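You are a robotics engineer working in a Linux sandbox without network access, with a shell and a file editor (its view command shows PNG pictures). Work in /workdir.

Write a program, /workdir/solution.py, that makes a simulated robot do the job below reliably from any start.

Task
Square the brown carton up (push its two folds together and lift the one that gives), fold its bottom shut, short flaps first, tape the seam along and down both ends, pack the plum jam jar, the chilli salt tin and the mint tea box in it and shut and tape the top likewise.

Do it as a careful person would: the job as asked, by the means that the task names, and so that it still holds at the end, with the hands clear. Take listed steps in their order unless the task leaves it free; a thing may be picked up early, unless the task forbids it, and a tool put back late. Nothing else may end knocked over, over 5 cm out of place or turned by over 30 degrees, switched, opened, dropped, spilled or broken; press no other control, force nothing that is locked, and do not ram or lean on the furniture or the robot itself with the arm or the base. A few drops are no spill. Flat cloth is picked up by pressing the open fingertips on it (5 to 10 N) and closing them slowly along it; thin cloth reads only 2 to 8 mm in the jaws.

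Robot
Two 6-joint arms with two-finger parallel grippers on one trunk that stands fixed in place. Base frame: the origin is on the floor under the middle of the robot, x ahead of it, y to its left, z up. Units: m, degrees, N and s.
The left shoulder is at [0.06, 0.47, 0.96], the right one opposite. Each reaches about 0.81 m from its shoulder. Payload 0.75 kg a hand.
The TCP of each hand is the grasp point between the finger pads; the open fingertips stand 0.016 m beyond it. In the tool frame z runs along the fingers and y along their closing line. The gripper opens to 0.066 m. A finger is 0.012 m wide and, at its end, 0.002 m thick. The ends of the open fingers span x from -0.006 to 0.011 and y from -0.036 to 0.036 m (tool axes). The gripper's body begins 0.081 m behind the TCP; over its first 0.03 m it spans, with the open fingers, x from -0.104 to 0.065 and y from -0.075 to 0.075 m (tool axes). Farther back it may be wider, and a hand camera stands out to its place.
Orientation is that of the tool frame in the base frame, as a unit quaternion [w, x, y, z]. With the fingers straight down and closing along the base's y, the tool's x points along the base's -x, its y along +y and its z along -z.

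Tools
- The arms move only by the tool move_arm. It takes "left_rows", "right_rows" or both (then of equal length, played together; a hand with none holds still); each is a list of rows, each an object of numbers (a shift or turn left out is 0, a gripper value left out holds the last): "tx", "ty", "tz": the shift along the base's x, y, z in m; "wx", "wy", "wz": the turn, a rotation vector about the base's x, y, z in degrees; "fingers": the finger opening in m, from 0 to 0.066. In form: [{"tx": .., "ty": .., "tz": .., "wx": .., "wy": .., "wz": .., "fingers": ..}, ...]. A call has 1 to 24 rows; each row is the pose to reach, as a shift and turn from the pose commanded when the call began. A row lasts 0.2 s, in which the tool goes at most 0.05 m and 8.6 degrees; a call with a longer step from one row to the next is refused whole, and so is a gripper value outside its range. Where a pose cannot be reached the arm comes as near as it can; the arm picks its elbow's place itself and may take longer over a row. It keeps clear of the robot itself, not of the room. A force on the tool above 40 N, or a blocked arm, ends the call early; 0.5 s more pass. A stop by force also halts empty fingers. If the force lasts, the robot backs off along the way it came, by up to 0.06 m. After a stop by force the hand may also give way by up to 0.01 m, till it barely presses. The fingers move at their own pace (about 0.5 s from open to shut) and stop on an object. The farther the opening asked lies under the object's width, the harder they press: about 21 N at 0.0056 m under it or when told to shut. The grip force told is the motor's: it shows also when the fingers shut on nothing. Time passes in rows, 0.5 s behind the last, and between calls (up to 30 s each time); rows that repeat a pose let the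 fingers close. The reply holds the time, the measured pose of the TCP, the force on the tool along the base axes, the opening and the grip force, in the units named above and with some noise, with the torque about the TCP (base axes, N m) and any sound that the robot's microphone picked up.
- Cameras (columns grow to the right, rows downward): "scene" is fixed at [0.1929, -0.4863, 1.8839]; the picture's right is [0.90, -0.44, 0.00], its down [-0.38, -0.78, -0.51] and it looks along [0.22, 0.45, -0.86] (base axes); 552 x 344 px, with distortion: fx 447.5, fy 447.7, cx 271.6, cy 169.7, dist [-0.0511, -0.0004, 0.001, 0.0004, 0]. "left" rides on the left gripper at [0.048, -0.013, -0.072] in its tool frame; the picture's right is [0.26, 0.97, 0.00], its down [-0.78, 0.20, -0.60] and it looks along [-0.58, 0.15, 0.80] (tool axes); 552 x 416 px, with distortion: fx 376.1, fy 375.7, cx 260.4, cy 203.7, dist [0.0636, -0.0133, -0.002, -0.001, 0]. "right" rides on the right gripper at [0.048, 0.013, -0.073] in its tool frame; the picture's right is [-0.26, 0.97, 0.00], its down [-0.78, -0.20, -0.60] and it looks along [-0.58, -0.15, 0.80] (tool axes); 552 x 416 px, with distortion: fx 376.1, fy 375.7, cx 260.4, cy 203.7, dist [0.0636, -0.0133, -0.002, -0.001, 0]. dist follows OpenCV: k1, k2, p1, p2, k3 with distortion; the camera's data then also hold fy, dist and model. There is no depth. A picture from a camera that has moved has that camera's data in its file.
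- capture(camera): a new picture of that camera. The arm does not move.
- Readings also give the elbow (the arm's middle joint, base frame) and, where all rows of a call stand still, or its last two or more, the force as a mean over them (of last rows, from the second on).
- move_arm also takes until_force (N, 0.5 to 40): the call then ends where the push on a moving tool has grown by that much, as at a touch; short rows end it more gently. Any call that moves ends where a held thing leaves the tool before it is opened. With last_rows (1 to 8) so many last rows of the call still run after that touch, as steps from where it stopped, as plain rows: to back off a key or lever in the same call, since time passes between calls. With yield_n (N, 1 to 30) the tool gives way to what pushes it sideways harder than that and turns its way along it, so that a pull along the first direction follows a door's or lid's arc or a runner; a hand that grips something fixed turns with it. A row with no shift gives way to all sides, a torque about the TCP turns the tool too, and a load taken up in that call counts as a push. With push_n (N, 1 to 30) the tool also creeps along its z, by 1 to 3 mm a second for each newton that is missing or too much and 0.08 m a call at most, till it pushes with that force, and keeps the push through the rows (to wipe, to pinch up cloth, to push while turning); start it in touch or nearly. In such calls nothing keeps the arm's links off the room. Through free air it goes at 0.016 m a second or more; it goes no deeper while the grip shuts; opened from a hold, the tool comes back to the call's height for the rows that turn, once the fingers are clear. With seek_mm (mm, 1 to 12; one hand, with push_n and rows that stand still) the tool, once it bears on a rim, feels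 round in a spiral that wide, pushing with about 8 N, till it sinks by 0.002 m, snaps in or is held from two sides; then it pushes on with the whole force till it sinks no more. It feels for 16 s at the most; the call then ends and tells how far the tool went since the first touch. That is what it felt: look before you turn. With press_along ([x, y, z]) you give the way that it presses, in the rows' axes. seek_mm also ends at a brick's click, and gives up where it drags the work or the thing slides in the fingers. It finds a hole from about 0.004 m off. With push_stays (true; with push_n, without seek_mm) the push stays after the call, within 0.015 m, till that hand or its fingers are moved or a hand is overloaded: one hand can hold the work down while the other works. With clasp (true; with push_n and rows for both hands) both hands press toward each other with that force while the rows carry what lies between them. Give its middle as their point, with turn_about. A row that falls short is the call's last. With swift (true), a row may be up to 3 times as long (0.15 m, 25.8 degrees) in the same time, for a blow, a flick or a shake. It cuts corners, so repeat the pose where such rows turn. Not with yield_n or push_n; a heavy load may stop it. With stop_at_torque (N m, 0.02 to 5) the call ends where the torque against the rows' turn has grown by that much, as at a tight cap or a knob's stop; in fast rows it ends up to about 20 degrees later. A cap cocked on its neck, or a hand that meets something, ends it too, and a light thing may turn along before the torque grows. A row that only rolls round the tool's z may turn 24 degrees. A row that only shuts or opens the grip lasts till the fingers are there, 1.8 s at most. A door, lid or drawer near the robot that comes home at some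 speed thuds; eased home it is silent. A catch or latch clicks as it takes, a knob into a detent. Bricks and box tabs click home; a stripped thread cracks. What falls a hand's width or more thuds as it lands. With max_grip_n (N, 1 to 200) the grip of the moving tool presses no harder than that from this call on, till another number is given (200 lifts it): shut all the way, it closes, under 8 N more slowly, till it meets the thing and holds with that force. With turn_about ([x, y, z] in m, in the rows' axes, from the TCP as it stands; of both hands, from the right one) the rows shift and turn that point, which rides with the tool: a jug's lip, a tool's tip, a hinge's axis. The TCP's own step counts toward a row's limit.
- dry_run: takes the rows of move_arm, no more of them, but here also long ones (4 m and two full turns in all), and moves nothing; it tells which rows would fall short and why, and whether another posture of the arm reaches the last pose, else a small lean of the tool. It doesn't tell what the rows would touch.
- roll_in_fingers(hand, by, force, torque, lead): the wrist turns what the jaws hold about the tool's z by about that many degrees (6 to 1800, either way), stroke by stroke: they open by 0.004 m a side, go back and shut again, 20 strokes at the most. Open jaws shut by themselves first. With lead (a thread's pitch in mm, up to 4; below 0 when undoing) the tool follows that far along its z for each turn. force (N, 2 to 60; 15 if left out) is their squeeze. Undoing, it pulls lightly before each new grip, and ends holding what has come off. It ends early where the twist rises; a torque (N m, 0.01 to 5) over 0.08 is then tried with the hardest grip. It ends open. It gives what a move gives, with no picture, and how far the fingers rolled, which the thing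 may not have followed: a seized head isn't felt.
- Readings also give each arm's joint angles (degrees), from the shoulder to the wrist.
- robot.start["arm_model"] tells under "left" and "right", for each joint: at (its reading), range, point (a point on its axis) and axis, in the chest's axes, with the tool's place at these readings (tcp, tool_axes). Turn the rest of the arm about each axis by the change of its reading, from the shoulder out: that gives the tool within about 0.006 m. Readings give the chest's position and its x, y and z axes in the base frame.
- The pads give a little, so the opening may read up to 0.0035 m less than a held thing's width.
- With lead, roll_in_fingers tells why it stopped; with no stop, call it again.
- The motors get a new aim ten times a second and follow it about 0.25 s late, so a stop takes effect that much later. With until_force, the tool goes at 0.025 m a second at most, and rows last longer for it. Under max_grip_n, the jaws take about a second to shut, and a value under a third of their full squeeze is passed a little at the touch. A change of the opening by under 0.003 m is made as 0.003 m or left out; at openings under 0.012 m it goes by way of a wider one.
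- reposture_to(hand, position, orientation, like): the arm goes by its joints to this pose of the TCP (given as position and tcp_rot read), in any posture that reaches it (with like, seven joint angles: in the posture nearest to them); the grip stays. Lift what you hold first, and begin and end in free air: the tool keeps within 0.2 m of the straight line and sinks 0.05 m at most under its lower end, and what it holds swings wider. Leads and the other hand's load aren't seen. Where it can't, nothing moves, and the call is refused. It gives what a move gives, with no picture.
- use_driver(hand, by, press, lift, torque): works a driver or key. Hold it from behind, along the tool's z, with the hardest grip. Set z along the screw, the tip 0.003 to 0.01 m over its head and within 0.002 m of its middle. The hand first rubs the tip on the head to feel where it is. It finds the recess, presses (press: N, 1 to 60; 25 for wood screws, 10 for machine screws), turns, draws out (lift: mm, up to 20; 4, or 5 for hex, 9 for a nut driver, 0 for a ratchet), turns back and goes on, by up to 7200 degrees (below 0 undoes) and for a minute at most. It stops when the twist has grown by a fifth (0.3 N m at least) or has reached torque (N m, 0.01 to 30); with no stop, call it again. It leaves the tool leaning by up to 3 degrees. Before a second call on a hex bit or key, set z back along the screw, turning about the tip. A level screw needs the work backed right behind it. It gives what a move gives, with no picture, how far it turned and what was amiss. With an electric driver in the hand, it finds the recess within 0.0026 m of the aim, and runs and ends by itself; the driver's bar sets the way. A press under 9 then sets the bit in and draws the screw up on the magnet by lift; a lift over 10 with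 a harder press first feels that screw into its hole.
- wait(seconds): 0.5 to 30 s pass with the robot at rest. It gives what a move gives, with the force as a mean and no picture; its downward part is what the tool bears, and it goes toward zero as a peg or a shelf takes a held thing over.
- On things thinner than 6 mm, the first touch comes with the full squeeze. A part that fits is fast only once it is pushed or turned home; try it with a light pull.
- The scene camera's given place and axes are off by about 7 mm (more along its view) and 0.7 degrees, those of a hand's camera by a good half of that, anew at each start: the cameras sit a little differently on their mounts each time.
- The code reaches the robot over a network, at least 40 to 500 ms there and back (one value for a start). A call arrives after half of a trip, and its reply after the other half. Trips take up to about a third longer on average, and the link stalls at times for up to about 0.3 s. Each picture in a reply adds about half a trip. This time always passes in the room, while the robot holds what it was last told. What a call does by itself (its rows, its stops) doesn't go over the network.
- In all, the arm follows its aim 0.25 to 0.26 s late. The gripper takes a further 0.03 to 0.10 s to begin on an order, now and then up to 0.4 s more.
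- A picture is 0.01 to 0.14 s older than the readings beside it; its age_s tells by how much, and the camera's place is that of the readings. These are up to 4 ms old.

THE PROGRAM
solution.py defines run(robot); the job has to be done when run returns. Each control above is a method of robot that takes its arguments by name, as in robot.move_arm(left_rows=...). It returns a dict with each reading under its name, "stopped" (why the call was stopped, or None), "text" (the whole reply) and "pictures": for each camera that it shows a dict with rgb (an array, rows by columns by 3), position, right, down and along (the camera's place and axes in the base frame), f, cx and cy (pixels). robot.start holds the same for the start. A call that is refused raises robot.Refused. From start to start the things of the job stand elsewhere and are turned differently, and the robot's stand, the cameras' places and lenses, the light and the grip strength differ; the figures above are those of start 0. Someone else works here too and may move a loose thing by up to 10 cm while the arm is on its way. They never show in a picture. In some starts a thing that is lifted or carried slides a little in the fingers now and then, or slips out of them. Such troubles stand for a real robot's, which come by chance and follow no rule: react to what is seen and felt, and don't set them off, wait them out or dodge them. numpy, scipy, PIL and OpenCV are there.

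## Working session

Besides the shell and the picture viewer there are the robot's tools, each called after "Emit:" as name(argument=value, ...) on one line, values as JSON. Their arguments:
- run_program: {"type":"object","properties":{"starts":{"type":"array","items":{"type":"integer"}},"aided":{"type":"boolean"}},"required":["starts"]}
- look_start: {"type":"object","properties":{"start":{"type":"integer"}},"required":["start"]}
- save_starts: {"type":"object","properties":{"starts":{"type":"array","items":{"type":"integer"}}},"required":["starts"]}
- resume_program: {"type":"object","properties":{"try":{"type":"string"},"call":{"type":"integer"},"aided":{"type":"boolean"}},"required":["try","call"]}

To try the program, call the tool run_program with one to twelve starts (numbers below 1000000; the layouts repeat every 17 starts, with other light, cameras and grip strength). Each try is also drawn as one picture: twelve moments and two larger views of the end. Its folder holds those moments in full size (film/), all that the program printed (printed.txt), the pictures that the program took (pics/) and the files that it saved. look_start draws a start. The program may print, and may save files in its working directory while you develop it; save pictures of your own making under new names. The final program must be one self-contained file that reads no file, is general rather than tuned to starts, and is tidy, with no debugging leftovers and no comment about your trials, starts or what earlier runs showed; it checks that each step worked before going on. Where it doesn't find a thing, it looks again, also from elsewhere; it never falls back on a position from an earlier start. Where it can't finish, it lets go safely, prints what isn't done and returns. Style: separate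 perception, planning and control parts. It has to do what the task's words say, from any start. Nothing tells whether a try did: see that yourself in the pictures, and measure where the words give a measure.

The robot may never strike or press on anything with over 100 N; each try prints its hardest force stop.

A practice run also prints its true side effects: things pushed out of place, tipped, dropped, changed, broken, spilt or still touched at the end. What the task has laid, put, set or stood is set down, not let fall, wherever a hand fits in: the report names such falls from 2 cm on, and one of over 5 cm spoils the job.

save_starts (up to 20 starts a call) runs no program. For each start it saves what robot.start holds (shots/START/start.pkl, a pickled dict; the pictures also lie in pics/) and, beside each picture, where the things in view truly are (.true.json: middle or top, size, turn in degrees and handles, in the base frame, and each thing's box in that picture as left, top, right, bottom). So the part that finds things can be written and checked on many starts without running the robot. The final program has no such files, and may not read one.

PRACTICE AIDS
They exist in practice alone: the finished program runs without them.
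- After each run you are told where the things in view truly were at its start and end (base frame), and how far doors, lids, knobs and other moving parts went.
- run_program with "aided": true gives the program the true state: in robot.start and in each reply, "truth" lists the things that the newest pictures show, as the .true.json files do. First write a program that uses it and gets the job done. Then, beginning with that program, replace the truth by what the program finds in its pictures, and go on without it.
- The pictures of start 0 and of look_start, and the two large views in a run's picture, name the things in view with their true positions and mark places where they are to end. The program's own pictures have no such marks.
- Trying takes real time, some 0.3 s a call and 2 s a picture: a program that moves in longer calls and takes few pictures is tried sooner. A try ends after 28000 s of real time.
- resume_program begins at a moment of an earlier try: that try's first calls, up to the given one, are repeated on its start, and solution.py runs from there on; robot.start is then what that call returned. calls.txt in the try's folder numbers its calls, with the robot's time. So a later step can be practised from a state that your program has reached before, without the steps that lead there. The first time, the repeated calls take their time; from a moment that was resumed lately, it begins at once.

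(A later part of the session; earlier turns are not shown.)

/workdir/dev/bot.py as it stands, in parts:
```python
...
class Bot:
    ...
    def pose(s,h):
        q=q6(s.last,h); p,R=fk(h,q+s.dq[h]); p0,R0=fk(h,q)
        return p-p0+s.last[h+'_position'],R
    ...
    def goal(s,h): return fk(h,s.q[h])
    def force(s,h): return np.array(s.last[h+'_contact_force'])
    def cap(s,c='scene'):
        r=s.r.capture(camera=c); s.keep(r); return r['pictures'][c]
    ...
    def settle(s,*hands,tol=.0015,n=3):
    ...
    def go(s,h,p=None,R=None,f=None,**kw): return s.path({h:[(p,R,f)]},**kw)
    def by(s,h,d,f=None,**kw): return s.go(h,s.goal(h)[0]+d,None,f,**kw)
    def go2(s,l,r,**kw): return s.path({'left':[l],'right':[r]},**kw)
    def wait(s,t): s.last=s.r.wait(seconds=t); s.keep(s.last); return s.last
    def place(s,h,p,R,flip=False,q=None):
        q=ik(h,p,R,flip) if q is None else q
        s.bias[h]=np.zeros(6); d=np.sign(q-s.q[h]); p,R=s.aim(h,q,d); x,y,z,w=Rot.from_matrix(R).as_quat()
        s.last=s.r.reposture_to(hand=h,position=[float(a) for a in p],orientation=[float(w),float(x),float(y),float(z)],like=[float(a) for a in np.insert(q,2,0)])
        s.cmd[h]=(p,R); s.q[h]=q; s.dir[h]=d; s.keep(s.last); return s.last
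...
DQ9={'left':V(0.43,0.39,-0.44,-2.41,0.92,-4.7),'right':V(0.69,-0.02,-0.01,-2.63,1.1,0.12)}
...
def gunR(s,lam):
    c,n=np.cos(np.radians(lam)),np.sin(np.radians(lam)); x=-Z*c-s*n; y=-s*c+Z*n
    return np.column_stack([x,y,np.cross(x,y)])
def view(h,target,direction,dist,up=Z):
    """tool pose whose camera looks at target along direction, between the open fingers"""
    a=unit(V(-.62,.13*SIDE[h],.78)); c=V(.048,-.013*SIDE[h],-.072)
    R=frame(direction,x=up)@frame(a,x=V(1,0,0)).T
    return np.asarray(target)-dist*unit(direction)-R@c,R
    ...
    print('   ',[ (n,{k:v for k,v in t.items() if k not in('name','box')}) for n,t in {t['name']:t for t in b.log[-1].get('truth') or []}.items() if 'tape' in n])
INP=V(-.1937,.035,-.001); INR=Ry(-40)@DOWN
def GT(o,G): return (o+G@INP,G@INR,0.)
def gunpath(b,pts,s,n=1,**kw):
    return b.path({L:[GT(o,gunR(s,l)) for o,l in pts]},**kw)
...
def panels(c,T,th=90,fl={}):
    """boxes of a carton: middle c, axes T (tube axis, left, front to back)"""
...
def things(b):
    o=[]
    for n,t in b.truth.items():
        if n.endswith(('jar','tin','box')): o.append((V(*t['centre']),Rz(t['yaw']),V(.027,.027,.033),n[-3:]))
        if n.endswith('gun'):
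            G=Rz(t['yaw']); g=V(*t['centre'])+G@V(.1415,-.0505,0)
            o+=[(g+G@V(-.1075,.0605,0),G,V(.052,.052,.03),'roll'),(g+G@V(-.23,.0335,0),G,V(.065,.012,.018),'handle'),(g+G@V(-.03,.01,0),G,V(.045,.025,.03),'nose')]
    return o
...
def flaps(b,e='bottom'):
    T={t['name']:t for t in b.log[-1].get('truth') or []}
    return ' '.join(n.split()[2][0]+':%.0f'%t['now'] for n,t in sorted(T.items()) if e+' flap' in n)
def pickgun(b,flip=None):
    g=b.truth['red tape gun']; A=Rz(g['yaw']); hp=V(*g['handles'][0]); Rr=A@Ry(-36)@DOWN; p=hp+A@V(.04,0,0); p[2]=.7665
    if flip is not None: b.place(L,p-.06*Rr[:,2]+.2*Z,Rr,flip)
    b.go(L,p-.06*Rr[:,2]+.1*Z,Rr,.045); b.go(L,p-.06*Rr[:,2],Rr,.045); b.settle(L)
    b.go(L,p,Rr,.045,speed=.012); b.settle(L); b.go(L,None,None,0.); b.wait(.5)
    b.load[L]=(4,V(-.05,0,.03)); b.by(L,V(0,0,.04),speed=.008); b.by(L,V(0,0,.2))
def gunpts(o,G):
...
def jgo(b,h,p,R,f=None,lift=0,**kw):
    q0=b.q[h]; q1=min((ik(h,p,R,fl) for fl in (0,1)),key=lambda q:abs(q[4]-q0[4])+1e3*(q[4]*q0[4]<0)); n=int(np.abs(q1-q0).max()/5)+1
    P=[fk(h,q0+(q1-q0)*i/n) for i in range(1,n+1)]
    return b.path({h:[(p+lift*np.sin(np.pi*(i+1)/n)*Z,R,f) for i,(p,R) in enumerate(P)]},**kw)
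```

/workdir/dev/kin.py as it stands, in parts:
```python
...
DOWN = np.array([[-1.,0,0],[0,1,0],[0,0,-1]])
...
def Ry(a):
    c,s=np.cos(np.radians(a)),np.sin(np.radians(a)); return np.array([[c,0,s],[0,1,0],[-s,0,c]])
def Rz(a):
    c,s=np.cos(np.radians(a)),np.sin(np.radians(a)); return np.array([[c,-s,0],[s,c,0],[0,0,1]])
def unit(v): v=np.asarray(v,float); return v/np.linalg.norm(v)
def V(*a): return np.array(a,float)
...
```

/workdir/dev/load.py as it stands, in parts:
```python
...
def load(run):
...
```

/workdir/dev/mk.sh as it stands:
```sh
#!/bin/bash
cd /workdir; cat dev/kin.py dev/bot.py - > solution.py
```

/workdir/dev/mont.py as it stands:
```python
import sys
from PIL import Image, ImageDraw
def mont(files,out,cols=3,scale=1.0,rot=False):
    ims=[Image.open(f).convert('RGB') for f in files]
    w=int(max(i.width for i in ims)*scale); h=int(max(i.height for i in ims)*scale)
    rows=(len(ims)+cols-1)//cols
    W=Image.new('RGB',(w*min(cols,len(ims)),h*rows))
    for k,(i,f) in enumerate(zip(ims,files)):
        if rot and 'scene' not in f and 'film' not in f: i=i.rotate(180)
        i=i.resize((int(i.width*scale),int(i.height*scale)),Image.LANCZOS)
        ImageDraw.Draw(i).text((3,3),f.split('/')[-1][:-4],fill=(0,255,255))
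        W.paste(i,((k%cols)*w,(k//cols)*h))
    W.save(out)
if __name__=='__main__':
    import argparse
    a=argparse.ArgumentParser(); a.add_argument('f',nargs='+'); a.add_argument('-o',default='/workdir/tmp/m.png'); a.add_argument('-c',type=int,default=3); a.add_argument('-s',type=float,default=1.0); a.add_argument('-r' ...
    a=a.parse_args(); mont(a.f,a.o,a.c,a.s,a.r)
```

View /workdir/tmp/m.png

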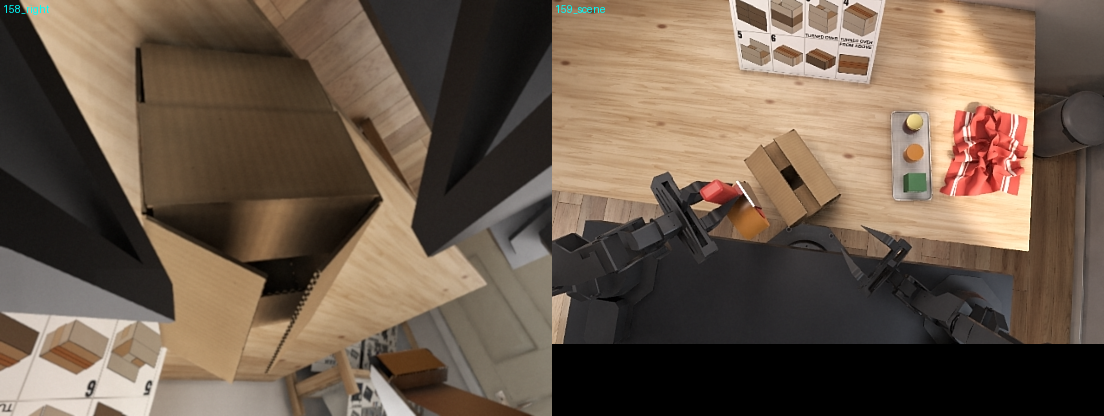

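```bash
cd /workdir; cat >> dev/bot.py <<'EOF'
def gunstate(b,c,A):
    g=b.truth['red tape gun']; C=A.T@(V(*g['centre'])-c)*1e3; H=A.T@(V(*g['handles'][0])-c)*1e3; d=H-C
    lam=np.degrees(np.arctan2(d[1],d[2]))-10.3; G=gunR(V(0,1,0),lam); o=C+G@V(141.5,-50.5,0)
    return f"roller {o[1:].round()} n {C[0]:.0f}/{H[0]:.0f} lean {lam:.0f} F {(A.T@b.force(L)).round()} w {b.last['left_gripper_width']*1e3:.1f}"
EOF
dev/mk.sh <<'EOF'
@guarded
def run(robot,S):
    b=S['b']=Bot(robot,DQ9,'038_start9'); b.f={L:0,R:.04}
    c=V(.357,.027,.9145); A=Rz(-47.3); W=lambda *a:c+A@V(*a); s=A[:,1]
    def G(pts,**k): gunpath(b,[(W(0,l,z),lam) for l,z,lam in pts],s,**k)
    def tell(t): b.cap(); print(t,b.last['t'],gunstate(b,c,A),flaps(b),b.truth['brown carton']['centre'])
    for lam,z in ((0,-.045),(-20,-.035),(-38,-.03)):
        G([(-.135,z,lam)],speed=.01); tell('before')
        G([(-.1205,z,lam)],speed=.005,F={L:5*s}); tell('touch')
        G([(-.1005,z,lam)],speed=.005,F={L:8*s}); b.wait(2); tell('hard')
        G([(-.1005,z+.02,lam)],speed=.005,F={L:8*s}); tell('roll')
        G([(-.145,z+.02,lam)],speed=.008); tell('back')
    G([(-.145,.08,-20)]); b.by(L,V(-.02,.2,0))
    b.by(R,V(0,0,.01)); b.by(R,A@V(.02,0,.05),speed=.008);b.by(R,V(0,0,.03)); b.by(R,V(0,-.2,.03),f=.066)
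    b.place(R,*view(R,W(0,-.107,-.01),V(.35,.7,-.6),.24)); b.cap(R); b.cap()
EOF
python3 dev/mock.py 9 038 193.7
```

```text
MOCK: command out of reach left [ 0.1424 -0.168   1.0273]
['solution.py", line 177, in run', 'solution.py", line 304, in run', 'r/solution.py", line 297, in G', 'tion.py", line 196, in gunpath', 'olution.py", line 107, in path'] <run_path>.Unreach: left [ 0.1487 -0.1666  1.0356] None
mock done, t=220
```

```bash
cd /workdir; sed -i 's/(-38,-.03))/(-30,-.03))/' solution.py; python3 dev/mock.py 9 038 193.7
```

```text
MOCK: command out of reach left [ 0.1482 -0.1606  1.0642]
['solution.py", line 177, in run', 'solution.py", line 305, in run', 'r/solution.py", line 297, in G', 'tion.py", line 196, in gunpath', 'olution.py", line 107, in path'] <run_path>.Unreach: left [ 0.1731 -0.1441  1.1371] None
mock done, t=221
```

```bash
cd /workdir; sed -i 's/G(\[(-.145,.08,-20)\])/G([(-.145,-.01,-10),(-.145,.08,0)])/; s/(-30,-.03))/(-28,-.035))/; s/(-20,-.035)/(-15,-.035)/' solution.py; python3 dev/mock.py 9 038 193.7
```

```text
MOCK: command out of reach right [0.3933 0.0423 1.0733]
mock done, t=231
```

Emit:
resume_program(try="038_start9", call=95, aided=true)

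```text
start 9: the program ran to its end; ended at 258 s after 42 calls; force stops 0; side effects: tape gun is still touched; picture: runs/041_start9/film.png
truly, at the start (base frame, m): brown carton middle [0.415, 0.07, 0.742], turned -90.0 degrees; plum jam jar middle [0.583, -0.303, 0.775], turned 97.0 degrees; brown carton inside top [0.372, 0.07, 0.818], turned -90.0 degrees; chilli salt tin middle [0.494, -0.313, 0.77], turned 97.0 degrees; mint tea box middle [0.404, -0.324, 0.777], turned 97.0 degrees; brown carton left bottom flap middle [0.332, 0.1, 0.748], turned to 0.0 degrees (shut 90.0, open 0.0); brown carton front bottom flap middle [0.328, 0.07, 0.742], turned to 0.0 degrees (shut 90.0, open 0.0); brown carton left wall middle [0.415, 0.1, 0.748], turned to 2.0 degrees (shut 90.0, open 0.0); pantry tray middle [0.494, -0.313, 0.746], turned 97.0 degrees; brown carton right wall middle [0.414, -0.11, 0.744], turned to 2.0 degrees (shut 90.0, open 0.0); brown carton left top flap middle [0.497, 0.1, 0.748], turned to 0.0 degrees (shut 90.0, open 0.0); brown carton front top flap middle [0.501, 0.07, 0.742], turned to 0.0 degrees (shut 90.0, open 0.0); brown carton back wall middle [0.414, -0.08, 0.751], turned to 178.0 degrees (shut 90.0, open 0.0); brown carton back bottom flap middle [0.328, -0.08, 0.751], turned to 0.0 degrees (shut 90.0, open 0.0); brown carton back top flap middle [0.501, -0.08, 0.751], turned to 0.0 degrees (shut 90.0, open 0.0); red tape gun middle [0.456, 0.35, 0.769], turned 0.0 degrees
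truly, at the end (base frame, m): brown carton middle [0.317, 0.086, 0.864], turned -138.0 degrees; plum jam jar middle [0.583, -0.303, 0.775], turned 97.0 degrees; brown carton inside top [0.369, 0.029, 0.906], turned -138.0 degrees; chilli salt tin middle [0.494, -0.313, 0.77], turned 97.0 degrees; mint tea box middle [0.404, -0.324, 0.777], turned 97.0 degrees; red tape gun middle [0.192, 0.095, 1.126], turned 169.0 degrees; brown carton right bottom flap middle [0.317, -0.021, 0.907], turned to 92.1 degrees (shut 90.0, open 0.0); brown carton right wall middle [0.288, -0.045, 0.864], turned to 87.5 degrees (shut 90.0, open 0.0); brown carton back bottom flap middle [0.396, -0.01, 0.936], turned to 51.3 degrees (shut 90.0, open 0.0); brown carton front bottom flap middle [0.338, 0.063, 0.935], turned to 53.3 degrees (shut 90.0, open 0.0); brown carton right top flap middle [0.287, -0.045, 0.782], turned to -0.0 degrees (shut 90.0, open 0.0); brown carton back wall middle [0.416, -0.032, 0.864], turned to 92.5 degrees (shut 90.0, open 0.0); brown carton left bottom flap middle [0.416, 0.074, 0.909], turned to 89.4 degrees (shut 90.0, open 0.0); brown carton back top flap middle [0.415, -0.031, 0.778], turned to 1.7 degrees (shut 90.0, open 0.0); brown carton front top flap middle [0.318, 0.085, 0.778], turned to 0.9 degrees (shut 90.0, open 0.0); brown carton left wall middle [0.446, 0.098, 0.864], turned to 87.5 degrees (shut 90.0, open 0.0)
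truly, parts that move: brown carton left bottom flap turns from 90 (shut) to 0 (open) degrees: 0 at the start, 0 to 90 on the way, 89.4 at the end; brown carton front bottom flap turns from 90 (shut) to 0 (open) degrees: 0 at the start, 0 to 90.3 on the way, 53.3 at the end; brown carton left wall turns from 90 (shut) to 0 (open) degrees: 2 at the start, 2 to 87.5 on the way, 87.5 at the end; brown carton right wall turns from 90 (shut) to 0 (open) degrees: 2 at the start, 2 to 87.5 on the way, 87.5 at the end; brown carton left top flap turns from 90 (shut) to 0 (open) degrees: 0 at the start, 0 to 0 on the way, 0 at the end; brown carton front top flap turns from 90 (shut) to 0 (open) degrees: 0 at the start, 0 to 0.9 on the way, 0.9 at the end; brown carton back wall turns from 90 (shut) to 0 (open) degrees: 178 at the start, 92.5 to 178 on the way, 92.5 at the end; brown carton back bottom flap turns from 90 (shut) to 0 (open) degrees: 0 at the start, 0 to 87.2 on the way, 51.3 at the end
before 195.1 roller [-139.  -44.] n 0/0 lean 0 F [-4.  4. -6.] w 21.8 b:87 f:90 l:90 r:92 [0.312, 0.085, 0.864]
touch 197.3 roller [-118.  -44.] n 4/4 lean 0 F [ 5. -5. -4.] w 21.8 b:87 f:90 l:90 r:92 [0.313, 0.085, 0.864]
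   ! 199.6 ['heard: rip']
hard 202.6 roller [-117.  -47.] n 4/4 lean 7 F [ 3. -7. -3.] w 23.2 b:87 f:90 l:90 r:92 [0.313, 0.085, 0.864]
   ! 205.2 ['heard: rip']
roll 205.2 roller [-116.  -30.] n 3/3 lean 7 F [-0. -5. -7.] w 23.6 b:87 f:90 l:90 r:92 [0.313, 0.085, 0.864]
back 208.0 roller [-148.  -27.] n 1/0 lean 1 F [-4.  4. -7.] w 21.8 b:87 f:90 l:90 r:92 [0.313, 0.085, 0.864]
before 210.5 roller [-135.  -35.] n 2/2 lean -15 F [-4.  4. -6.] w 21.8 b:87 f:90 l:90 r:92 [0.313, 0.085, 0.864]
touch 212.7 roller [-115.  -36.] n 4/4 lean -15 F [ 5. -7. -4.] w 22.0 b:87 f:90 l:90 r:92 [0.314, 0.086, 0.864]
   ! 215.1 ['heard: rip']
hard 218.0 roller [-115.  -46.] n 4/4 lean -8 F [ 5. -8. -3.] w 23.6 b:87 f:90 l:90 r:92 [0.314, 0.086, 0.864]
roll 220.6 roller [-117.  -27.] n 5/4 lean -7 F [ 0. -6. -7.] w 23.9 b:87 f:90 l:90 r:92 [0.314, 0.086, 0.864]
back 223.4 roller [-144.  -17.] n 1/2 lean -15 F [-5.  4. -5.] w 22.0 b:87 f:90 l:90 r:92 [0.314, 0.086, 0.864]
before 226.2 roller [-135.  -37.] n 2/2 lean -27 F [-5.  5. -7.] w 21.8 b:87 f:90 l:90 r:92 [0.314, 0.086, 0.864]
   ! 228.4 ['heard: rip']
touch 228.4 roller [-115.  -40.] n 4/4 lean -27 F [ 6. -9. -4.] w 22.0 b:87 f:90 l:90 r:92 [0.315, 0.086, 0.864]
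   ! 230.8 ['heard: rip']
hard 233.7 roller [-114.  -54.] n 4/5 lean -20 F [ 5. -8. -4.] w 24.1 b:87 f:90 l:90 r:92 [0.315, 0.086, 0.864]
roll 236.3 roller [-115.  -38.] n 4/7 lean -18 F [ 0. -4. -6.] w 24.5 b:87 f:90 l:90 r:92 [0.315, 0.086, 0.864]
back 239.1 roller [-148.  -23.] n 2/2 lean -25 F [-6.  6. -7.] w 22.3 b:87 f:90 l:90 r:92 [0.315, 0.086, 0.864]
   ! 241.9 ['heard: snap']
```

```bash
cd /workdir; P=$(ls -d runs/0* | tail -1)/pics; python3 dev/mont.py $(ls $P/*.png | tail -17 | sed -n '5p;10p;15p;16p') -c 2 -r
```

```text
(no output)
```

View /workdir/tmp/m.png

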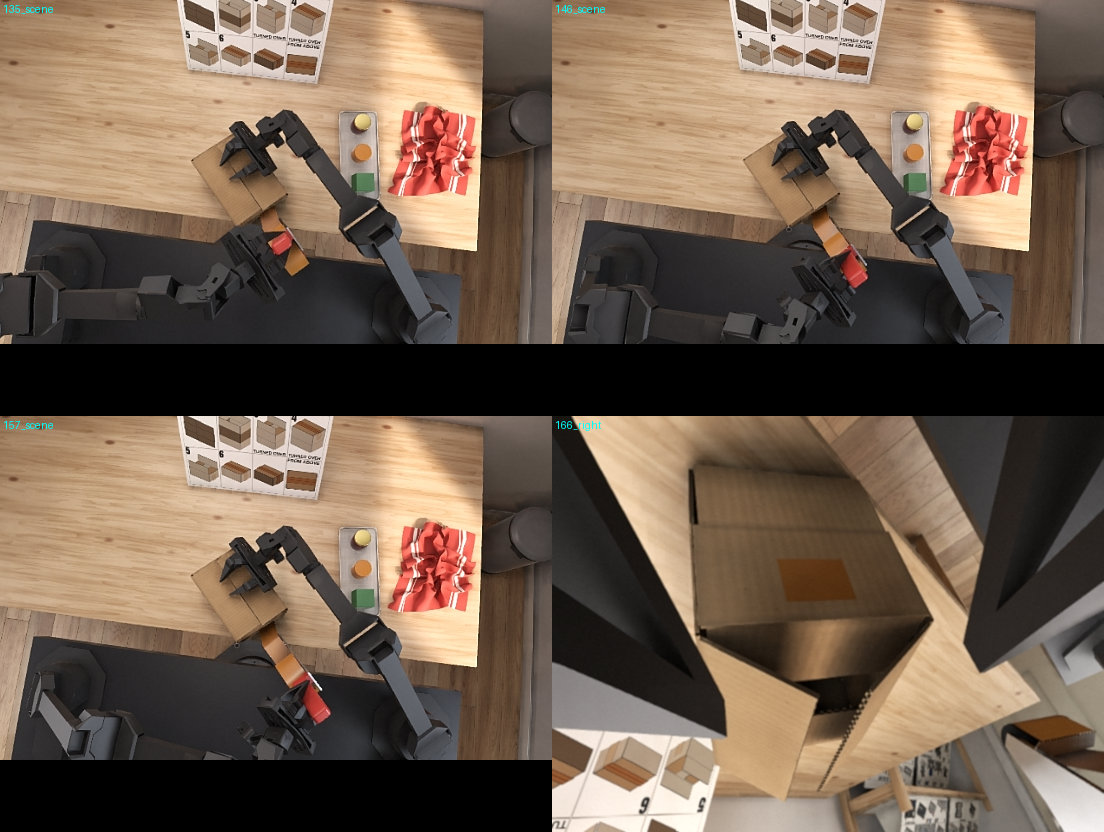

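```bash
cd /workdir; python3 - <<'EOF'
s=open('dev/bot.py').read()
s=s.replace("INP=V(-.1937,.035,-.001); INR=Ry(-40)@DOWN","INP=V(-.1937,.035,-.001); INR=Ry(-52)@DOWN@Rz(180)")
s=s.replace("Rr=A@Ry(-36)@DOWN; p=hp+A@V(.04,0,0)","Rr=A@Ry(-44)@DOWN@Rz(180); p=hp+A@V(.04,0,0)").replace("b.load[L]=(4,V(-.05,0,.03))","b.load[L]=(4,V(.05,0,.06))")
s+='''def inhand(b):
    global INP,INR
    b.cap(); g=b.truth['red tape gun']; p,Rr=b.pose(L); y=-Rr[:,1]; d=V(*g['centre'])-V(*g['handles'][0]); x=unit(d-y*(d@y)); G=np.column_stack([x,y,np.cross(x,y)])
    o=V(*g['centre'])+G@V(.1415,-.0505,0)
    if type(b.r).__name__=='Mock': return
    INP=G.T@(p-o); INR=G.T@Rr; print('inhand',INP,'rel %.1f'%np.degrees(np.arcsin(INR[0,2])),'yaw %.1f'%np.degrees(np.arcsin(unit(d)@y)-.179))
'''
open('dev/bot.py','w').write(s)
EOF
cat > tmp/e.py <<'EOF'
@guarded
def run(robot,S):
    b=S['b']=Bot(robot,DQ9,'037_start9'); b.f={L:0,R:0}
    c=V(.357,.027,.9145); A=Rz(-47.3); W=lambda *a:c+A@V(*a); s=A[:,1]
    b.obst=panels(c-.0505*Z,A@Ry(90),fl=dict(lb=90,rb=90,fb=53,bb=50))+things(b)
    RH=A@Ry(62)@DOWN; bar=lambda n,l,z,f=.04:(W(n,l,z)-RH@V(-.003,0,.016),RH,f)
    b.go2((b.goal(L)[0]+A@V(-.06,0,.05),None,0),(b.goal(R)[0]+A@V(.05,0,.05),None,0))
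    b.go(L,V(.30,.33,1.0),DOWN); b.obst=b.obst[:12]; pickgun(b,False); inhand(b); b.cap(L)
    b.go(R,*bar(-.025,.03,.07)); b.settle(R); b.obst=panels(c-.0505*Z,A@Ry(90),fl=dict(lb=90,rb=90,fb=90,bb=90))
    b.go(R,*bar(-.02,.03,0),speed=.01,F={R:-9*Z})
    def G(pts,**k): gunpath(b,[(W(0,l,z),lam) for l,z,lam in pts],s,**k)
    def tell(t): b.cap(); print(t,b.last['t'],gunstate(b,c,A),flaps(b),b.truth['brown carton']['centre'])
    b.by(L,V(0,0,.12)); jgo(b,L,*GT(W(-.05,-.15,.06),gunR(s,0))); G([(-.15,.02,0),(-.14,-.045,0)]); b.settle(L); inhand(b); b.cap(L); tell('before')
    for f in (3,5,7,9,12): G([(-.1205,-.045,0)],speed=.005,F={L:f*s}); tell('wall%d'%f)
    G([(-.1205,-.005,0)],speed=.008,F={L:12*s}); tell('edge')
EOF
dev/mk.sh < tmp/e.py; python3 dev/mock.py 9 037
```

```text
MOCK: t=151 line 306 close l-bump-platform:-4
MOCK: body on platform left [0.353 0.341 0.804]
MOCK: t=154 line 306 close l-bump-platform:3
MOCK: t=159 line 306 close l-gun-table:-21
MOCK: t=166 line 308 close r-finger-bb:3
MOCK: t=169 line 311 close l-r-hands:7
MOCK: t=181 line 312 close l-gun-r:3
MOCK: t=182 line 312 close l-gun-r:4
MOCK: t=183 line 312 close l-gun-r:3
MOCK: t=183 line 312 close l-gun-r:4
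MOCK: t=184 line 312 close l-gun-r:3
MOCK: t=185 line 313 close l-gun-r:3
mock done, t=186
```

```bash
cd /workdir; python3 - <<'EOF'
s=open('dev/bot.py').read()
s=s.replace("b.go(L,p-.06*Rr[:,2]+.1*Z,Rr,.045); b.go(L,p-.06*Rr[:,2],Rr,.045)","b.go(L,p+.14*Z,Rr,.045); b.go(L,p+.045*Z,Rr,.045)").replace("Rr=A@Ry(-44)@DOWN@Rz(180)","Rr=A@Ry(-25)@DOWN@Rz(180)")
s=s.replace("b.by(L,V(0,0,.04),speed=.008); b.by(L,V(0,0,.2))","b.by(L,V(0,0,.08),speed=.008); b.by(L,V(0,0,.16),speed=.02)")
open('dev/bot.py','w').write(s)
EOF
sed -i 's/b.by(L,V(0,0,.12)); jgo/b.by(L,V(-.04,0,.12)); jgo/' tmp/e.py; dev/mk.sh < tmp/e.py; python3 dev/mock.py 9 037
```

```text
MOCK: t=159 line 306 close l-gun-table:-50
MOCK: t=167 line 308 close r-finger-bb:3
MOCK: t=182 line 312 close l-gun-r:3
MOCK: t=184 line 312 close l-gun-r:4
MOCK: t=184 line 312 close l-gun-r:3
MOCK: t=185 line 312 close l-gun-r:4
MOCK: t=186 line 312 close l-gun-r:3
MOCK: t=186 line 313 close l-gun-r:3
mock done, t=188
```

Emit:
resume_program(try="037_start9", call=70, aided=true)

```text
start 9: the program ran to its end; ended at 211 s after 43 calls; force stops 0; side effects: carton front bottom is still touched; tape gun is still touched; carton back bottom is still touched; picture: runs/042_start9/film.png
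truly, at the start (base frame, m): brown carton middle [0.415, 0.07, 0.742], turned -90.0 degrees; plum jam jar middle [0.583, -0.303, 0.775], turned 97.0 degrees; brown carton inside top [0.372, 0.07, 0.818], turned -90.0 degrees; chilli salt tin middle [0.494, -0.313, 0.77], turned 97.0 degrees; mint tea box middle [0.404, -0.324, 0.777], turned 97.0 degrees; brown carton left bottom flap middle [0.332, 0.1, 0.748], turned to 0.0 degrees (shut 90.0, open 0.0); brown carton front bottom flap middle [0.328, 0.07, 0.742], turned to 0.0 degrees (shut 90.0, open 0.0); brown carton left wall middle [0.415, 0.1, 0.748], turned to 2.0 degrees (shut 90.0, open 0.0); pantry tray middle [0.494, -0.313, 0.746], turned 97.0 degrees; brown carton right wall middle [0.414, -0.11, 0.744], turned to 2.0 degrees (shut 90.0, open 0.0); brown carton left top flap middle [0.497, 0.1, 0.748], turned to 0.0 degrees (shut 90.0, open 0.0); brown carton front top flap middle [0.501, 0.07, 0.742], turned to 0.0 degrees (shut 90.0, open 0.0); brown carton back wall middle [0.414, -0.08, 0.751], turned to 178.0 degrees (shut 90.0, open 0.0); brown carton back bottom flap middle [0.328, -0.08, 0.751], turned to 0.0 degrees (shut 90.0, open 0.0); brown carton back top flap middle [0.501, -0.08, 0.751], turned to 0.0 degrees (shut 90.0, open 0.0); red tape gun middle [0.456, 0.35, 0.769], turned 0.0 degrees
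truly, at the end (base frame, m): brown carton middle [0.32, 0.088, 0.864], turned -135.0 degrees; plum jam jar middle [0.583, -0.303, 0.775], turned 97.0 degrees; brown carton inside top [0.375, 0.034, 0.906], turned -135.0 degrees; chilli salt tin middle [0.494, -0.313, 0.77], turned 97.0 degrees; mint tea box middle [0.404, -0.324, 0.777], turned 97.0 degrees; brown carton front bottom flap middle [0.347, 0.061, 0.912], turned to 90.3 degrees (shut 90.0, open 0.0); brown carton left bottom flap middle [0.42, 0.081, 0.908], turned to 90.0 degrees (shut 90.0, open 0.0); brown carton back bottom flap middle [0.398, 0.002, 0.914], turned to 87.0 degrees (shut 90.0, open 0.0); red tape gun middle [0.258, -0.079, 1.06], turned -113.0 degrees; brown carton right bottom flap middle [0.325, -0.019, 0.907], turned to 92.2 degrees (shut 90.0, open 0.0); brown carton left wall middle [0.448, 0.107, 0.864], turned to 87.5 degrees (shut 90.0, open 0.0); brown carton back wall middle [0.425, -0.025, 0.864], turned to 92.5 degrees (shut 90.0, open 0.0); brown carton right wall middle [0.298, -0.045, 0.864], turned to 87.5 degrees (shut 90.0, open 0.0); pantry tray middle [0.494, -0.313, 0.746], turned 97.0 degrees; leaflet middle [0.805, 0.05, 0.873], turned -90.0 degrees
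truly, parts that move: brown carton left bottom flap turns from 90 (shut) to 0 (open) degrees: 0 at the start, 0 to 90 on the way, 90 at the end; brown carton front bottom flap turns from 90 (shut) to 0 (open) degrees: 0 at the start, 0 to 90.3 on the way, 90.3 at the end; brown carton left wall turns from 90 (shut) to 0 (open) degrees: 2 at the start, 2 to 87.5 on the way, 87.5 at the end; brown carton right wall turns from 90 (shut) to 0 (open) degrees: 2 at the start, 2 to 87.5 on the way, 87.5 at the end; brown carton left top flap turns from 90 (shut) to 0 (open) degrees: 0 at the start, 0 to 0 on the way, 0 at the end; brown carton front top flap turns from 90 (shut) to 0 (open) degrees: 0 at the start, 0 to 2 on the way, 0.9 at the end; brown carton back wall turns from 90 (shut) to 0 (open) degrees: 178 at the start, 92.5 to 178 on the way, 92.5 at the end; brown carton back bottom flap turns from 90 (shut) to 0 (open) degrees: 0 at the start, 0 to 87.2 on the way, 87 at the end
inhand [-0.1979  0.0362 -0.0063] rel 51.6 yaw 0.7
inhand [-0.1992  0.0313 -0.0047] rel 51.0 yaw 0.0
before 196.7 roller [-146.  -46.] n 1/1 lean 0 F [ 1. -1. -2.] w 21.8 b:87 f:90 l:90 r:92 [0.311, 0.084, 0.864]
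wall3 200.6 roller [-120.  -44.] n 2/1 lean 0 F [ 6. -5. -2.] w 21.8 b:87 f:90 l:90 r:92 [0.311, 0.084, 0.864]
wall5 202.4 roller [-121.  -44.] n 3/1 lean 1 F [ 5. -7. -2.] w 22.0 b:87 f:90 l:90 r:92 [0.311, 0.084, 0.864]
wall7 204.2 roller [-119.  -44.] n 3/2 lean 2 F [ 5. -6. -4.] w 22.1 b:87 f:90 l:90 r:92 [0.311, 0.084, 0.864]
   ! 205.9 ['heard: rip']
wall9 205.9 roller [-119.  -46.] n 6/4 lean 4 F [ 5. -7. -2.] w 22.9 b:87 f:90 l:90 r:92 [0.311, 0.084, 0.864]
wall12 207.9 roller [-110.  -46.] n 10/8 lean 5 F [ 7. -8. -2.] w 23.2 b:87 f:90 l:90 r:92 [0.319, 0.088, 0.864]
   ! 210.5 ['heard: rip']
edge 210.5 roller [-105.    1.] n 11/7 lean 4 F [-5. -2. -4.] w 23.2 b:87 f:90 l:90 r:92 [0.32, 0.088, 0.864]
```

```bash
cd /workdir; P=$(ls -d runs/0* | tail -1)/pics; python3 dev/mont.py $(ls $P/*left.png | tail -2) $(ls $P/*scene.png | tail -9 | sed -n '1p;9p') -c 2 -r
```

```text
(no output)
```

View /workdir/tmp/m.png

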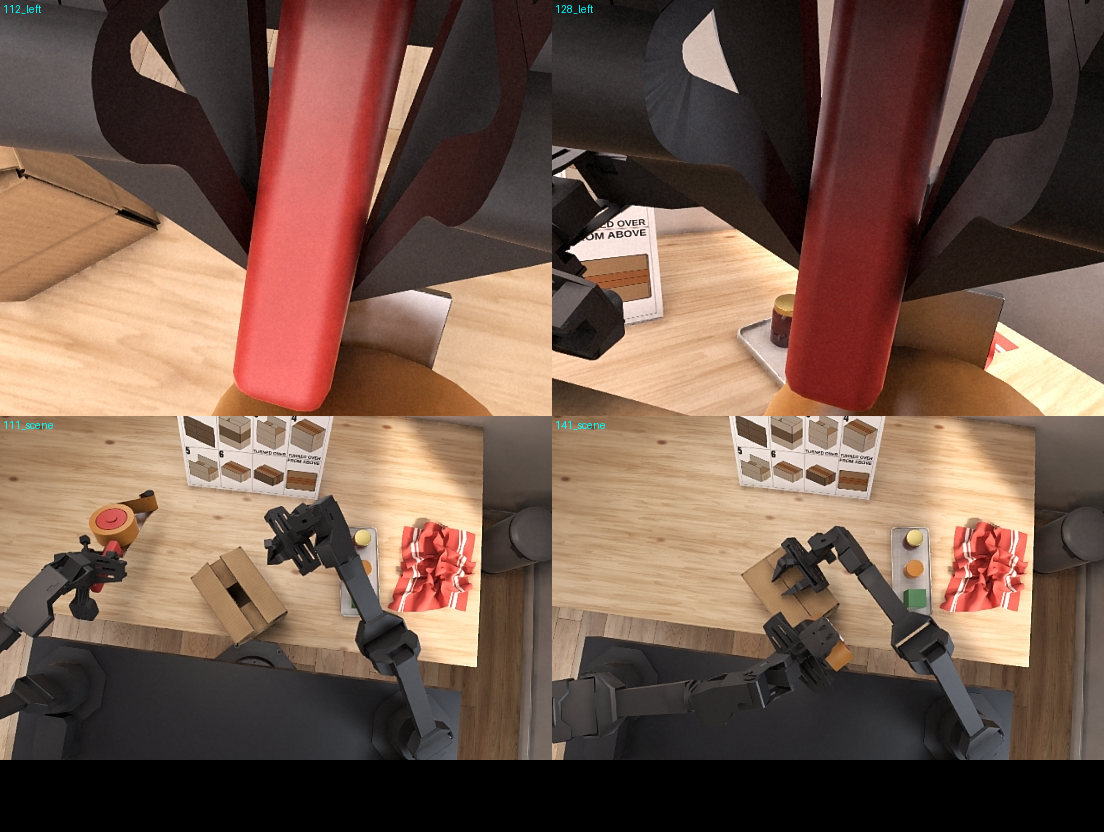

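```bash
cd /workdir; tail -2 runs/042_start9/calls.txt; sed -i 's/^INP=V(-.1937,.035,-.001); INR=Ry(-52)/INP=V(-.1985,.033,-.005); INR=Ry(-51)/' dev/bot.py; cat > tmp/e.py <<'EOF'
@guarded
def run(robot,S):
    b=S['b']=Bot(robot,DQ9,'042_start9'); b.f={L:0,R:.04}
    c=V(.3725,.0315,.9145); A=Rz(-45); W=lambda *a:c+A@V(*a); s=A[:,1]
    RH=A@Ry(62)@DOWN; bar=lambda n,l,z,f=.04:(W(n,l,z)-RH@V(-.003,0,.016),RH,f)
    b.obst=panels(c-.0505*Z,A@Ry(90),fl=dict(lb=90,rb=90,fb=90,bb=90))
    def G(pts,**k): gunpath(b,[(W(0,l,z),lam) for l,z,lam in pts],s,**k)
    def tell(t): b.cap(); print(t,b.last['t'],gunstate(b,c,A),flaps(b),b.truth['brown carton']['centre'])
    for a in (.5,1,1.57):
        G([(-.1085-.012*np.cos(a),.012*np.sin(a)+.003,0)],speed=.005,F={L:9*(s*np.cos(a)-Z*np.sin(a))}); tell('corner')
    G([(-.08,.012,0)],speed=.006,F={L:-10*Z}); tell('top')
    G([(-.045,.012,0)],speed=.006,F={L:-10*Z}); tell('top')
    b.go(R,*bar(-.01,.03,.07),speed=.012); tell('free')
    b.by(R,V(-.08,-.16,0)); b.cap(R)
    G([(.0,.012,8)],speed=.008,F={L:-10*Z}); tell('top')
    G([(.05,.012,20)],speed=.008,F={L:-10*Z}); tell('top')
    G([(.095,.012,35)],speed=.008,F={L:-10*Z}); tell('top')
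    b.go(R,*bar(-.02,-.05,.05)); b.cap(R); b.go(R,*bar(-.02,-.05,0),speed=.01,F={R:-12*Z}); tell('hold')
    for a in (0,.5,1,1.57):
        G([(.1085+.012*np.sin(a),.012*np.cos(a),40+a*12)],speed=.005,turn=3,F={L:-9*(s*np.sin(a)+Z*np.cos(a))}); tell('corner')
    G([(.1205,-.05,60)],speed=.008,F={L:-9*s}); tell('wall')
    for l in (.15,.18,.21):
        G([(l,-.05,60)],speed=.008); tell('away')
EOF
dev/mk.sh < tmp/e.py; python3 dev/mock.py 9 042
```

```text
112 210.5 s move_arm
113 211.0 s capture
MOCK: t=215 line 310 close l-r-hands:6
['solution.py", line 177, in run', 'solution.py", line 311, in run', '/solution.py", line 152, in go', 'olution.py", line 107, in path'] <run_path>.Unreach: right [0.3895 0.0513 0.9747] None
mock done, t=217
```

```bash
cd /workdir; sed -i 's/b.go(R,\*bar(-.01,.03,.07),speed=.012)/b.by(R,V(0,0,.01)); b.by(R,V(0,-.03,.05),speed=.012)/; s/b.by(R,V(-.08,-.16,0))/b.by(R,V(.0,-.14,0))/' tmp/e.py; dev/mk.sh < tmp/e.py; python3 dev/mock.py 9 042
```

```text
MOCK: t=215 line 310 close l-r-hands:6
MOCK: t=217 line 311 close l-r-hands:7
MOCK: t=218 line 311 close l-r-hands:1
MOCK: t=219 line 312 close l-r-hands:6
MOCK: t=231 line 316 close r-finger-bb:3
mock done, t=245
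```

Emit:
resume_program(try="042_start9", call=113, aided=true)

```text
start 9: the program ran to its end; ended at 269 s after 41 calls; force stops 0; side effects: tape gun is still touched; picture: runs/043_start9/film.png
truly, at the start (base frame, m): brown carton middle [0.415, 0.07, 0.742], turned -90.0 degrees; plum jam jar middle [0.583, -0.303, 0.775], turned 97.0 degrees; brown carton inside top [0.372, 0.07, 0.818], turned -90.0 degrees; chilli salt tin middle [0.494, -0.313, 0.77], turned 97.0 degrees; mint tea box middle [0.404, -0.324, 0.777], turned 97.0 degrees; brown carton left bottom flap middle [0.332, 0.1, 0.748], turned to 0.0 degrees (shut 90.0, open 0.0); brown carton front bottom flap middle [0.328, 0.07, 0.742], turned to 0.0 degrees (shut 90.0, open 0.0); brown carton left wall middle [0.415, 0.1, 0.748], turned to 2.0 degrees (shut 90.0, open 0.0); pantry tray middle [0.494, -0.313, 0.746], turned 97.0 degrees; brown carton right wall middle [0.414, -0.11, 0.744], turned to 2.0 degrees (shut 90.0, open 0.0); brown carton left top flap middle [0.497, 0.1, 0.748], turned to 0.0 degrees (shut 90.0, open 0.0); brown carton front top flap middle [0.501, 0.07, 0.742], turned to 0.0 degrees (shut 90.0, open 0.0); brown carton back wall middle [0.414, -0.08, 0.751], turned to 178.0 degrees (shut 90.0, open 0.0); brown carton back bottom flap middle [0.328, -0.08, 0.751], turned to 0.0 degrees (shut 90.0, open 0.0); brown carton back top flap middle [0.501, -0.08, 0.751], turned to 0.0 degrees (shut 90.0, open 0.0); red tape gun middle [0.456, 0.35, 0.769], turned 0.0 degrees
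truly, at the end (base frame, m): brown carton middle [0.565, 0.329, 0.864], turned -130.0 degrees; plum jam jar middle [0.583, -0.303, 0.775], turned 97.0 degrees; chilli salt tin middle [0.494, -0.313, 0.77], turned 97.0 degrees; mint tea box middle [0.404, -0.324, 0.777], turned 97.0 degrees; red tape gun middle [0.585, 0.237, 0.996], turned -134.0 degrees; brown carton back bottom flap middle [0.65, 0.25, 0.914], turned to 86.9 degrees (shut 90.0, open 0.0); brown carton front bottom flap middle [0.594, 0.305, 0.912], turned to 90.2 degrees (shut 90.0, open 0.0); brown carton right bottom flap middle [0.579, 0.224, 0.907], turned to 91.9 degrees (shut 90.0, open 0.0); brown carton back wall middle [0.679, 0.226, 0.864], turned to 92.5 degrees (shut 90.0, open 0.0); brown carton right wall middle [0.553, 0.196, 0.864], turned to 87.5 degrees (shut 90.0, open 0.0); brown carton right top flap middle [0.553, 0.196, 0.782], turned to -0.0 degrees (shut 90.0, open 0.0); leaflet middle [0.808, 0.05, 0.873], turned -91.0 degrees; pantry tray middle [0.494, -0.313, 0.746], turned 97.0 degrees
truly, parts that move: brown carton left bottom flap turns from 90 (shut) to 0 (open) degrees: 0 at the start, 0 to 90 on the way, 89.9 at the end; brown carton front bottom flap turns from 90 (shut) to 0 (open) degrees: 0 at the start, 0 to 90.3 on the way, 90.2 at the end; brown carton left wall turns from 90 (shut) to 0 (open) degrees: 2 at the start, 2 to 87.5 on the way, 87.5 at the end; brown carton right wall turns from 90 (shut) to 0 (open) degrees: 2 at the start, 2 to 87.5 on the way, 87.5 at the end; brown carton left top flap turns from 90 (shut) to 0 (open) degrees: 0 at the start, 0 to 0 on the way, 0 at the end; brown carton front top flap turns from 90 (shut) to 0 (open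) degrees: 0 at the start, 0 to 2 on the way, 0.8 at the end; brown carton back wall turns from 90 (shut) to 0 (open) degrees: 178 at the start, 92.5 to 178 on the way, 92.5 at the end; brown carton back bottom flap turns from 90 (shut) to 0 (open) degrees: 0 at the start, 0 to 87.2 on the way, 86.9 at the end
corner 213.2 roller [-117.    3.] n 4/4 lean 4 F [-5.  1. -7.] w 23.0 b:87 f:90 l:90 r:92 [0.32, 0.088, 0.864]
corner 215.2 roller [-117.    3.] n 1/2 lean 4 F [-2. -1. -5.] w 22.9 b:87 f:90 l:90 r:92 [0.32, 0.088, 0.864]
corner 217.3 roller [-121.   -4.] n -4/0 lean 3 F [ 5. -3. -3.] w 22.1 b:87 f:90 l:90 r:92 [0.32, 0.088, 0.864]
top 219.9 roller [-121.  -13.] n -12/-6 lean 5 F [ 7. -8. -2.] w 22.3 b:87 f:90 l:90 r:92 [0.32, 0.088, 0.864]
top 222.7 roller [-96. -14.] n -11/-5 lean 8 F [ 6. -7. -2.] w 23.4 b:87 f:90 l:90 r:92 [0.337, 0.104, 0.864]
   ! 224.7 ['heard: snap']
free 226.8 roller [-47. -12.] n -5/1 lean 0 F [ 5. -2. -2.] w 21.8 b:87 f:90 l:90 r:92 [0.379, 0.139, 0.864]
top 232.9 roller [ -5. -12.] n -4/1 lean 8 F [ 6. -1. -1.] w 21.8 b:87 f:90 l:90 r:92 [0.379, 0.139, 0.864]
top 237.1 roller [ 46. -14.] n -6/-1 lean 20 F [-3. -1. -5.] w 21.8 b:87 f:90 r:92 [0.379, 0.139, 0.864]
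top 241.3 roller [92. -8.] n -4/-1 lean 35 F [-4. -3. -6.] w 21.8 b:87 f:90 l:90 r:92 [0.379, 0.139, 0.864]
hold 246.5 roller [93. -9.] n -3/1 lean 35 F [-4. -2. -6.] w 21.8 b:87 f:90 l:90 r:92 [0.379, 0.139, 0.864]
corner 249.5 roller [105.  -6.] n -3/1 lean 40 F [-4. -4. -6.] w 21.8 b:87 f:90 l:90 r:92 [0.379, 0.139, 0.864]
corner 252.3 roller [94. -1.] n -1/4 lean 46 F [-5. -2. -6.] w 21.8 b:87 f:90 l:90 r:92 [0.488, 0.24, 0.864]
corner 255.1 roller [82.  9.] n 1/6 lean 54 F [-4. -3. -5.] w 21.8 b:87 f:90 l:90 r:92 [0.488, 0.24, 0.864]
corner 258.1 roller [78. 18.] n 5/10 lean 61 F [-4. -4. -4.] w 21.8 b:87 f:90 l:90 r:92 [0.488, 0.24, 0.864]
wall 261.1 roller [ 75. -23.] n 7/12 lean 63 F [-1. -1.  0.] w 21.8 b:87 f:90 l:90 r:92 [0.488, 0.24, 0.864]
away 263.4 roller [129. -24.] n 7/6 lean 63 F [-4. -4. -1.] w 21.8 b:87 f:90 l:90 r:92 [0.528, 0.281, 0.864]
away 266.1 roller [163. -29.] n 6/6 lean 63 F [-4. -6. -2.] w 21.8 b:87 f:90 r:92 [0.547, 0.307, 0.864]
away 268.4 roller [194. -30.] n 5/5 lean 62 F [-5. -7. -4.] w 21.8 b:87 f:90 r:92 [0.565, 0.329, 0.864]
```

```bash
cd /workdir; P=$(ls -d runs/0* | tail -1)/pics; python3 dev/mont.py $(ls $P/*scene.png | tail -18 | sed -n '6p;9p;15p;16p;18p') $(ls $P/*right.png | tail -1) -c 3 -r
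```

```text
(no output)
```

View /workdir/tmp/m.png

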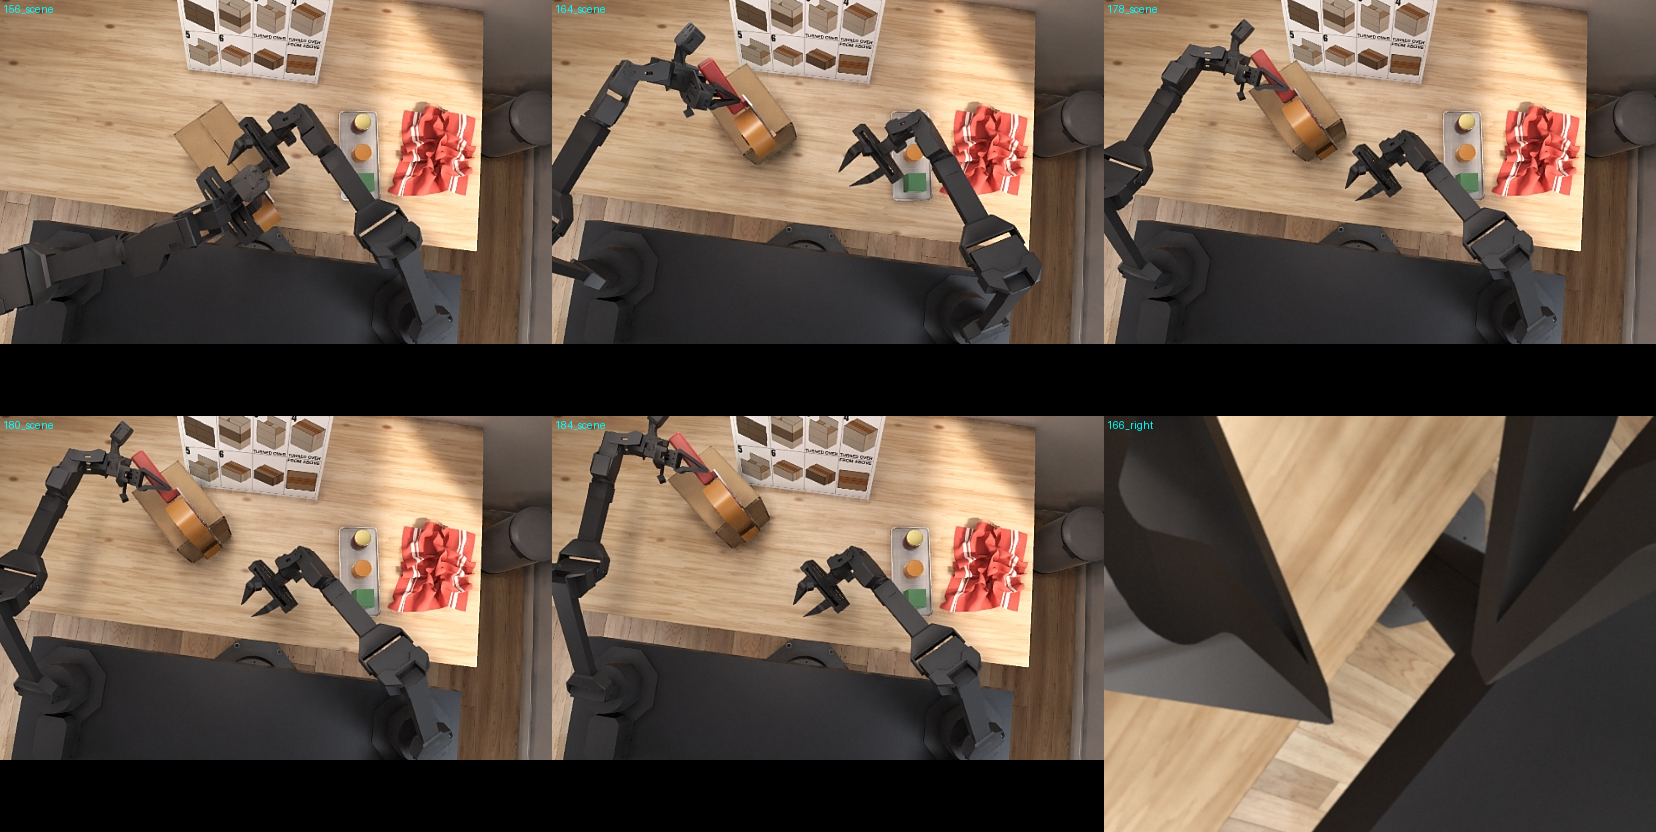

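```bash
cd /workdir; python3 - <<'EOF'
s=open('tmp/e.py').read()
a=s.index("    for a in (.5,1,1.57):"); e=s.index("    G([(-.08,.012,0)]")
s=s[:a]+"""    G([(-.1205,.012,0)],speed=.005,F={L:3*s}); tell('corner')
    G([(-.115,.022,0),(-.100,.022,0)],speed=.005); tell('over')
    G([(-.100,.012,0)],speed=.005,F={L:-8*Z}); tell('down')
"""+s[e:]
a=s.index("    for a in (0,.5,1,1.57):"); e=s.index("    G([(.1205,-.05,60)]")
s=s[:a]+"""    G([(.105,.012,40)],speed=.005,F={L:-10*Z}); tell('end')
    G([(.11,.016,45)],speed=.005); G([(.127,.012,52),(.127,-.008,60)],speed=.005,turn=3); tell('over')
    G([(.1205,-.008,60)],speed=.005,F={L:-7*s}); tell('press')
"""+s[e:]
s=s.replace("F={L:-9*s}); tell('wall')","F={L:-7*s}); tell('wall')")
open('tmp/e.py','w').write(s)
EOF
dev/mk.sh < tmp/e.py; python3 dev/mock.py 9 042
```

```text
MOCK: t=216 line 311 close l-r-hands:6
MOCK: t=218 line 312 close l-r-hands:7
MOCK: t=219 line 312 close l-r-hands:1
MOCK: t=220 line 313 close l-r-hands:6
MOCK: t=231 line 317 close r-finger-bb:3
mock done, t=247
```

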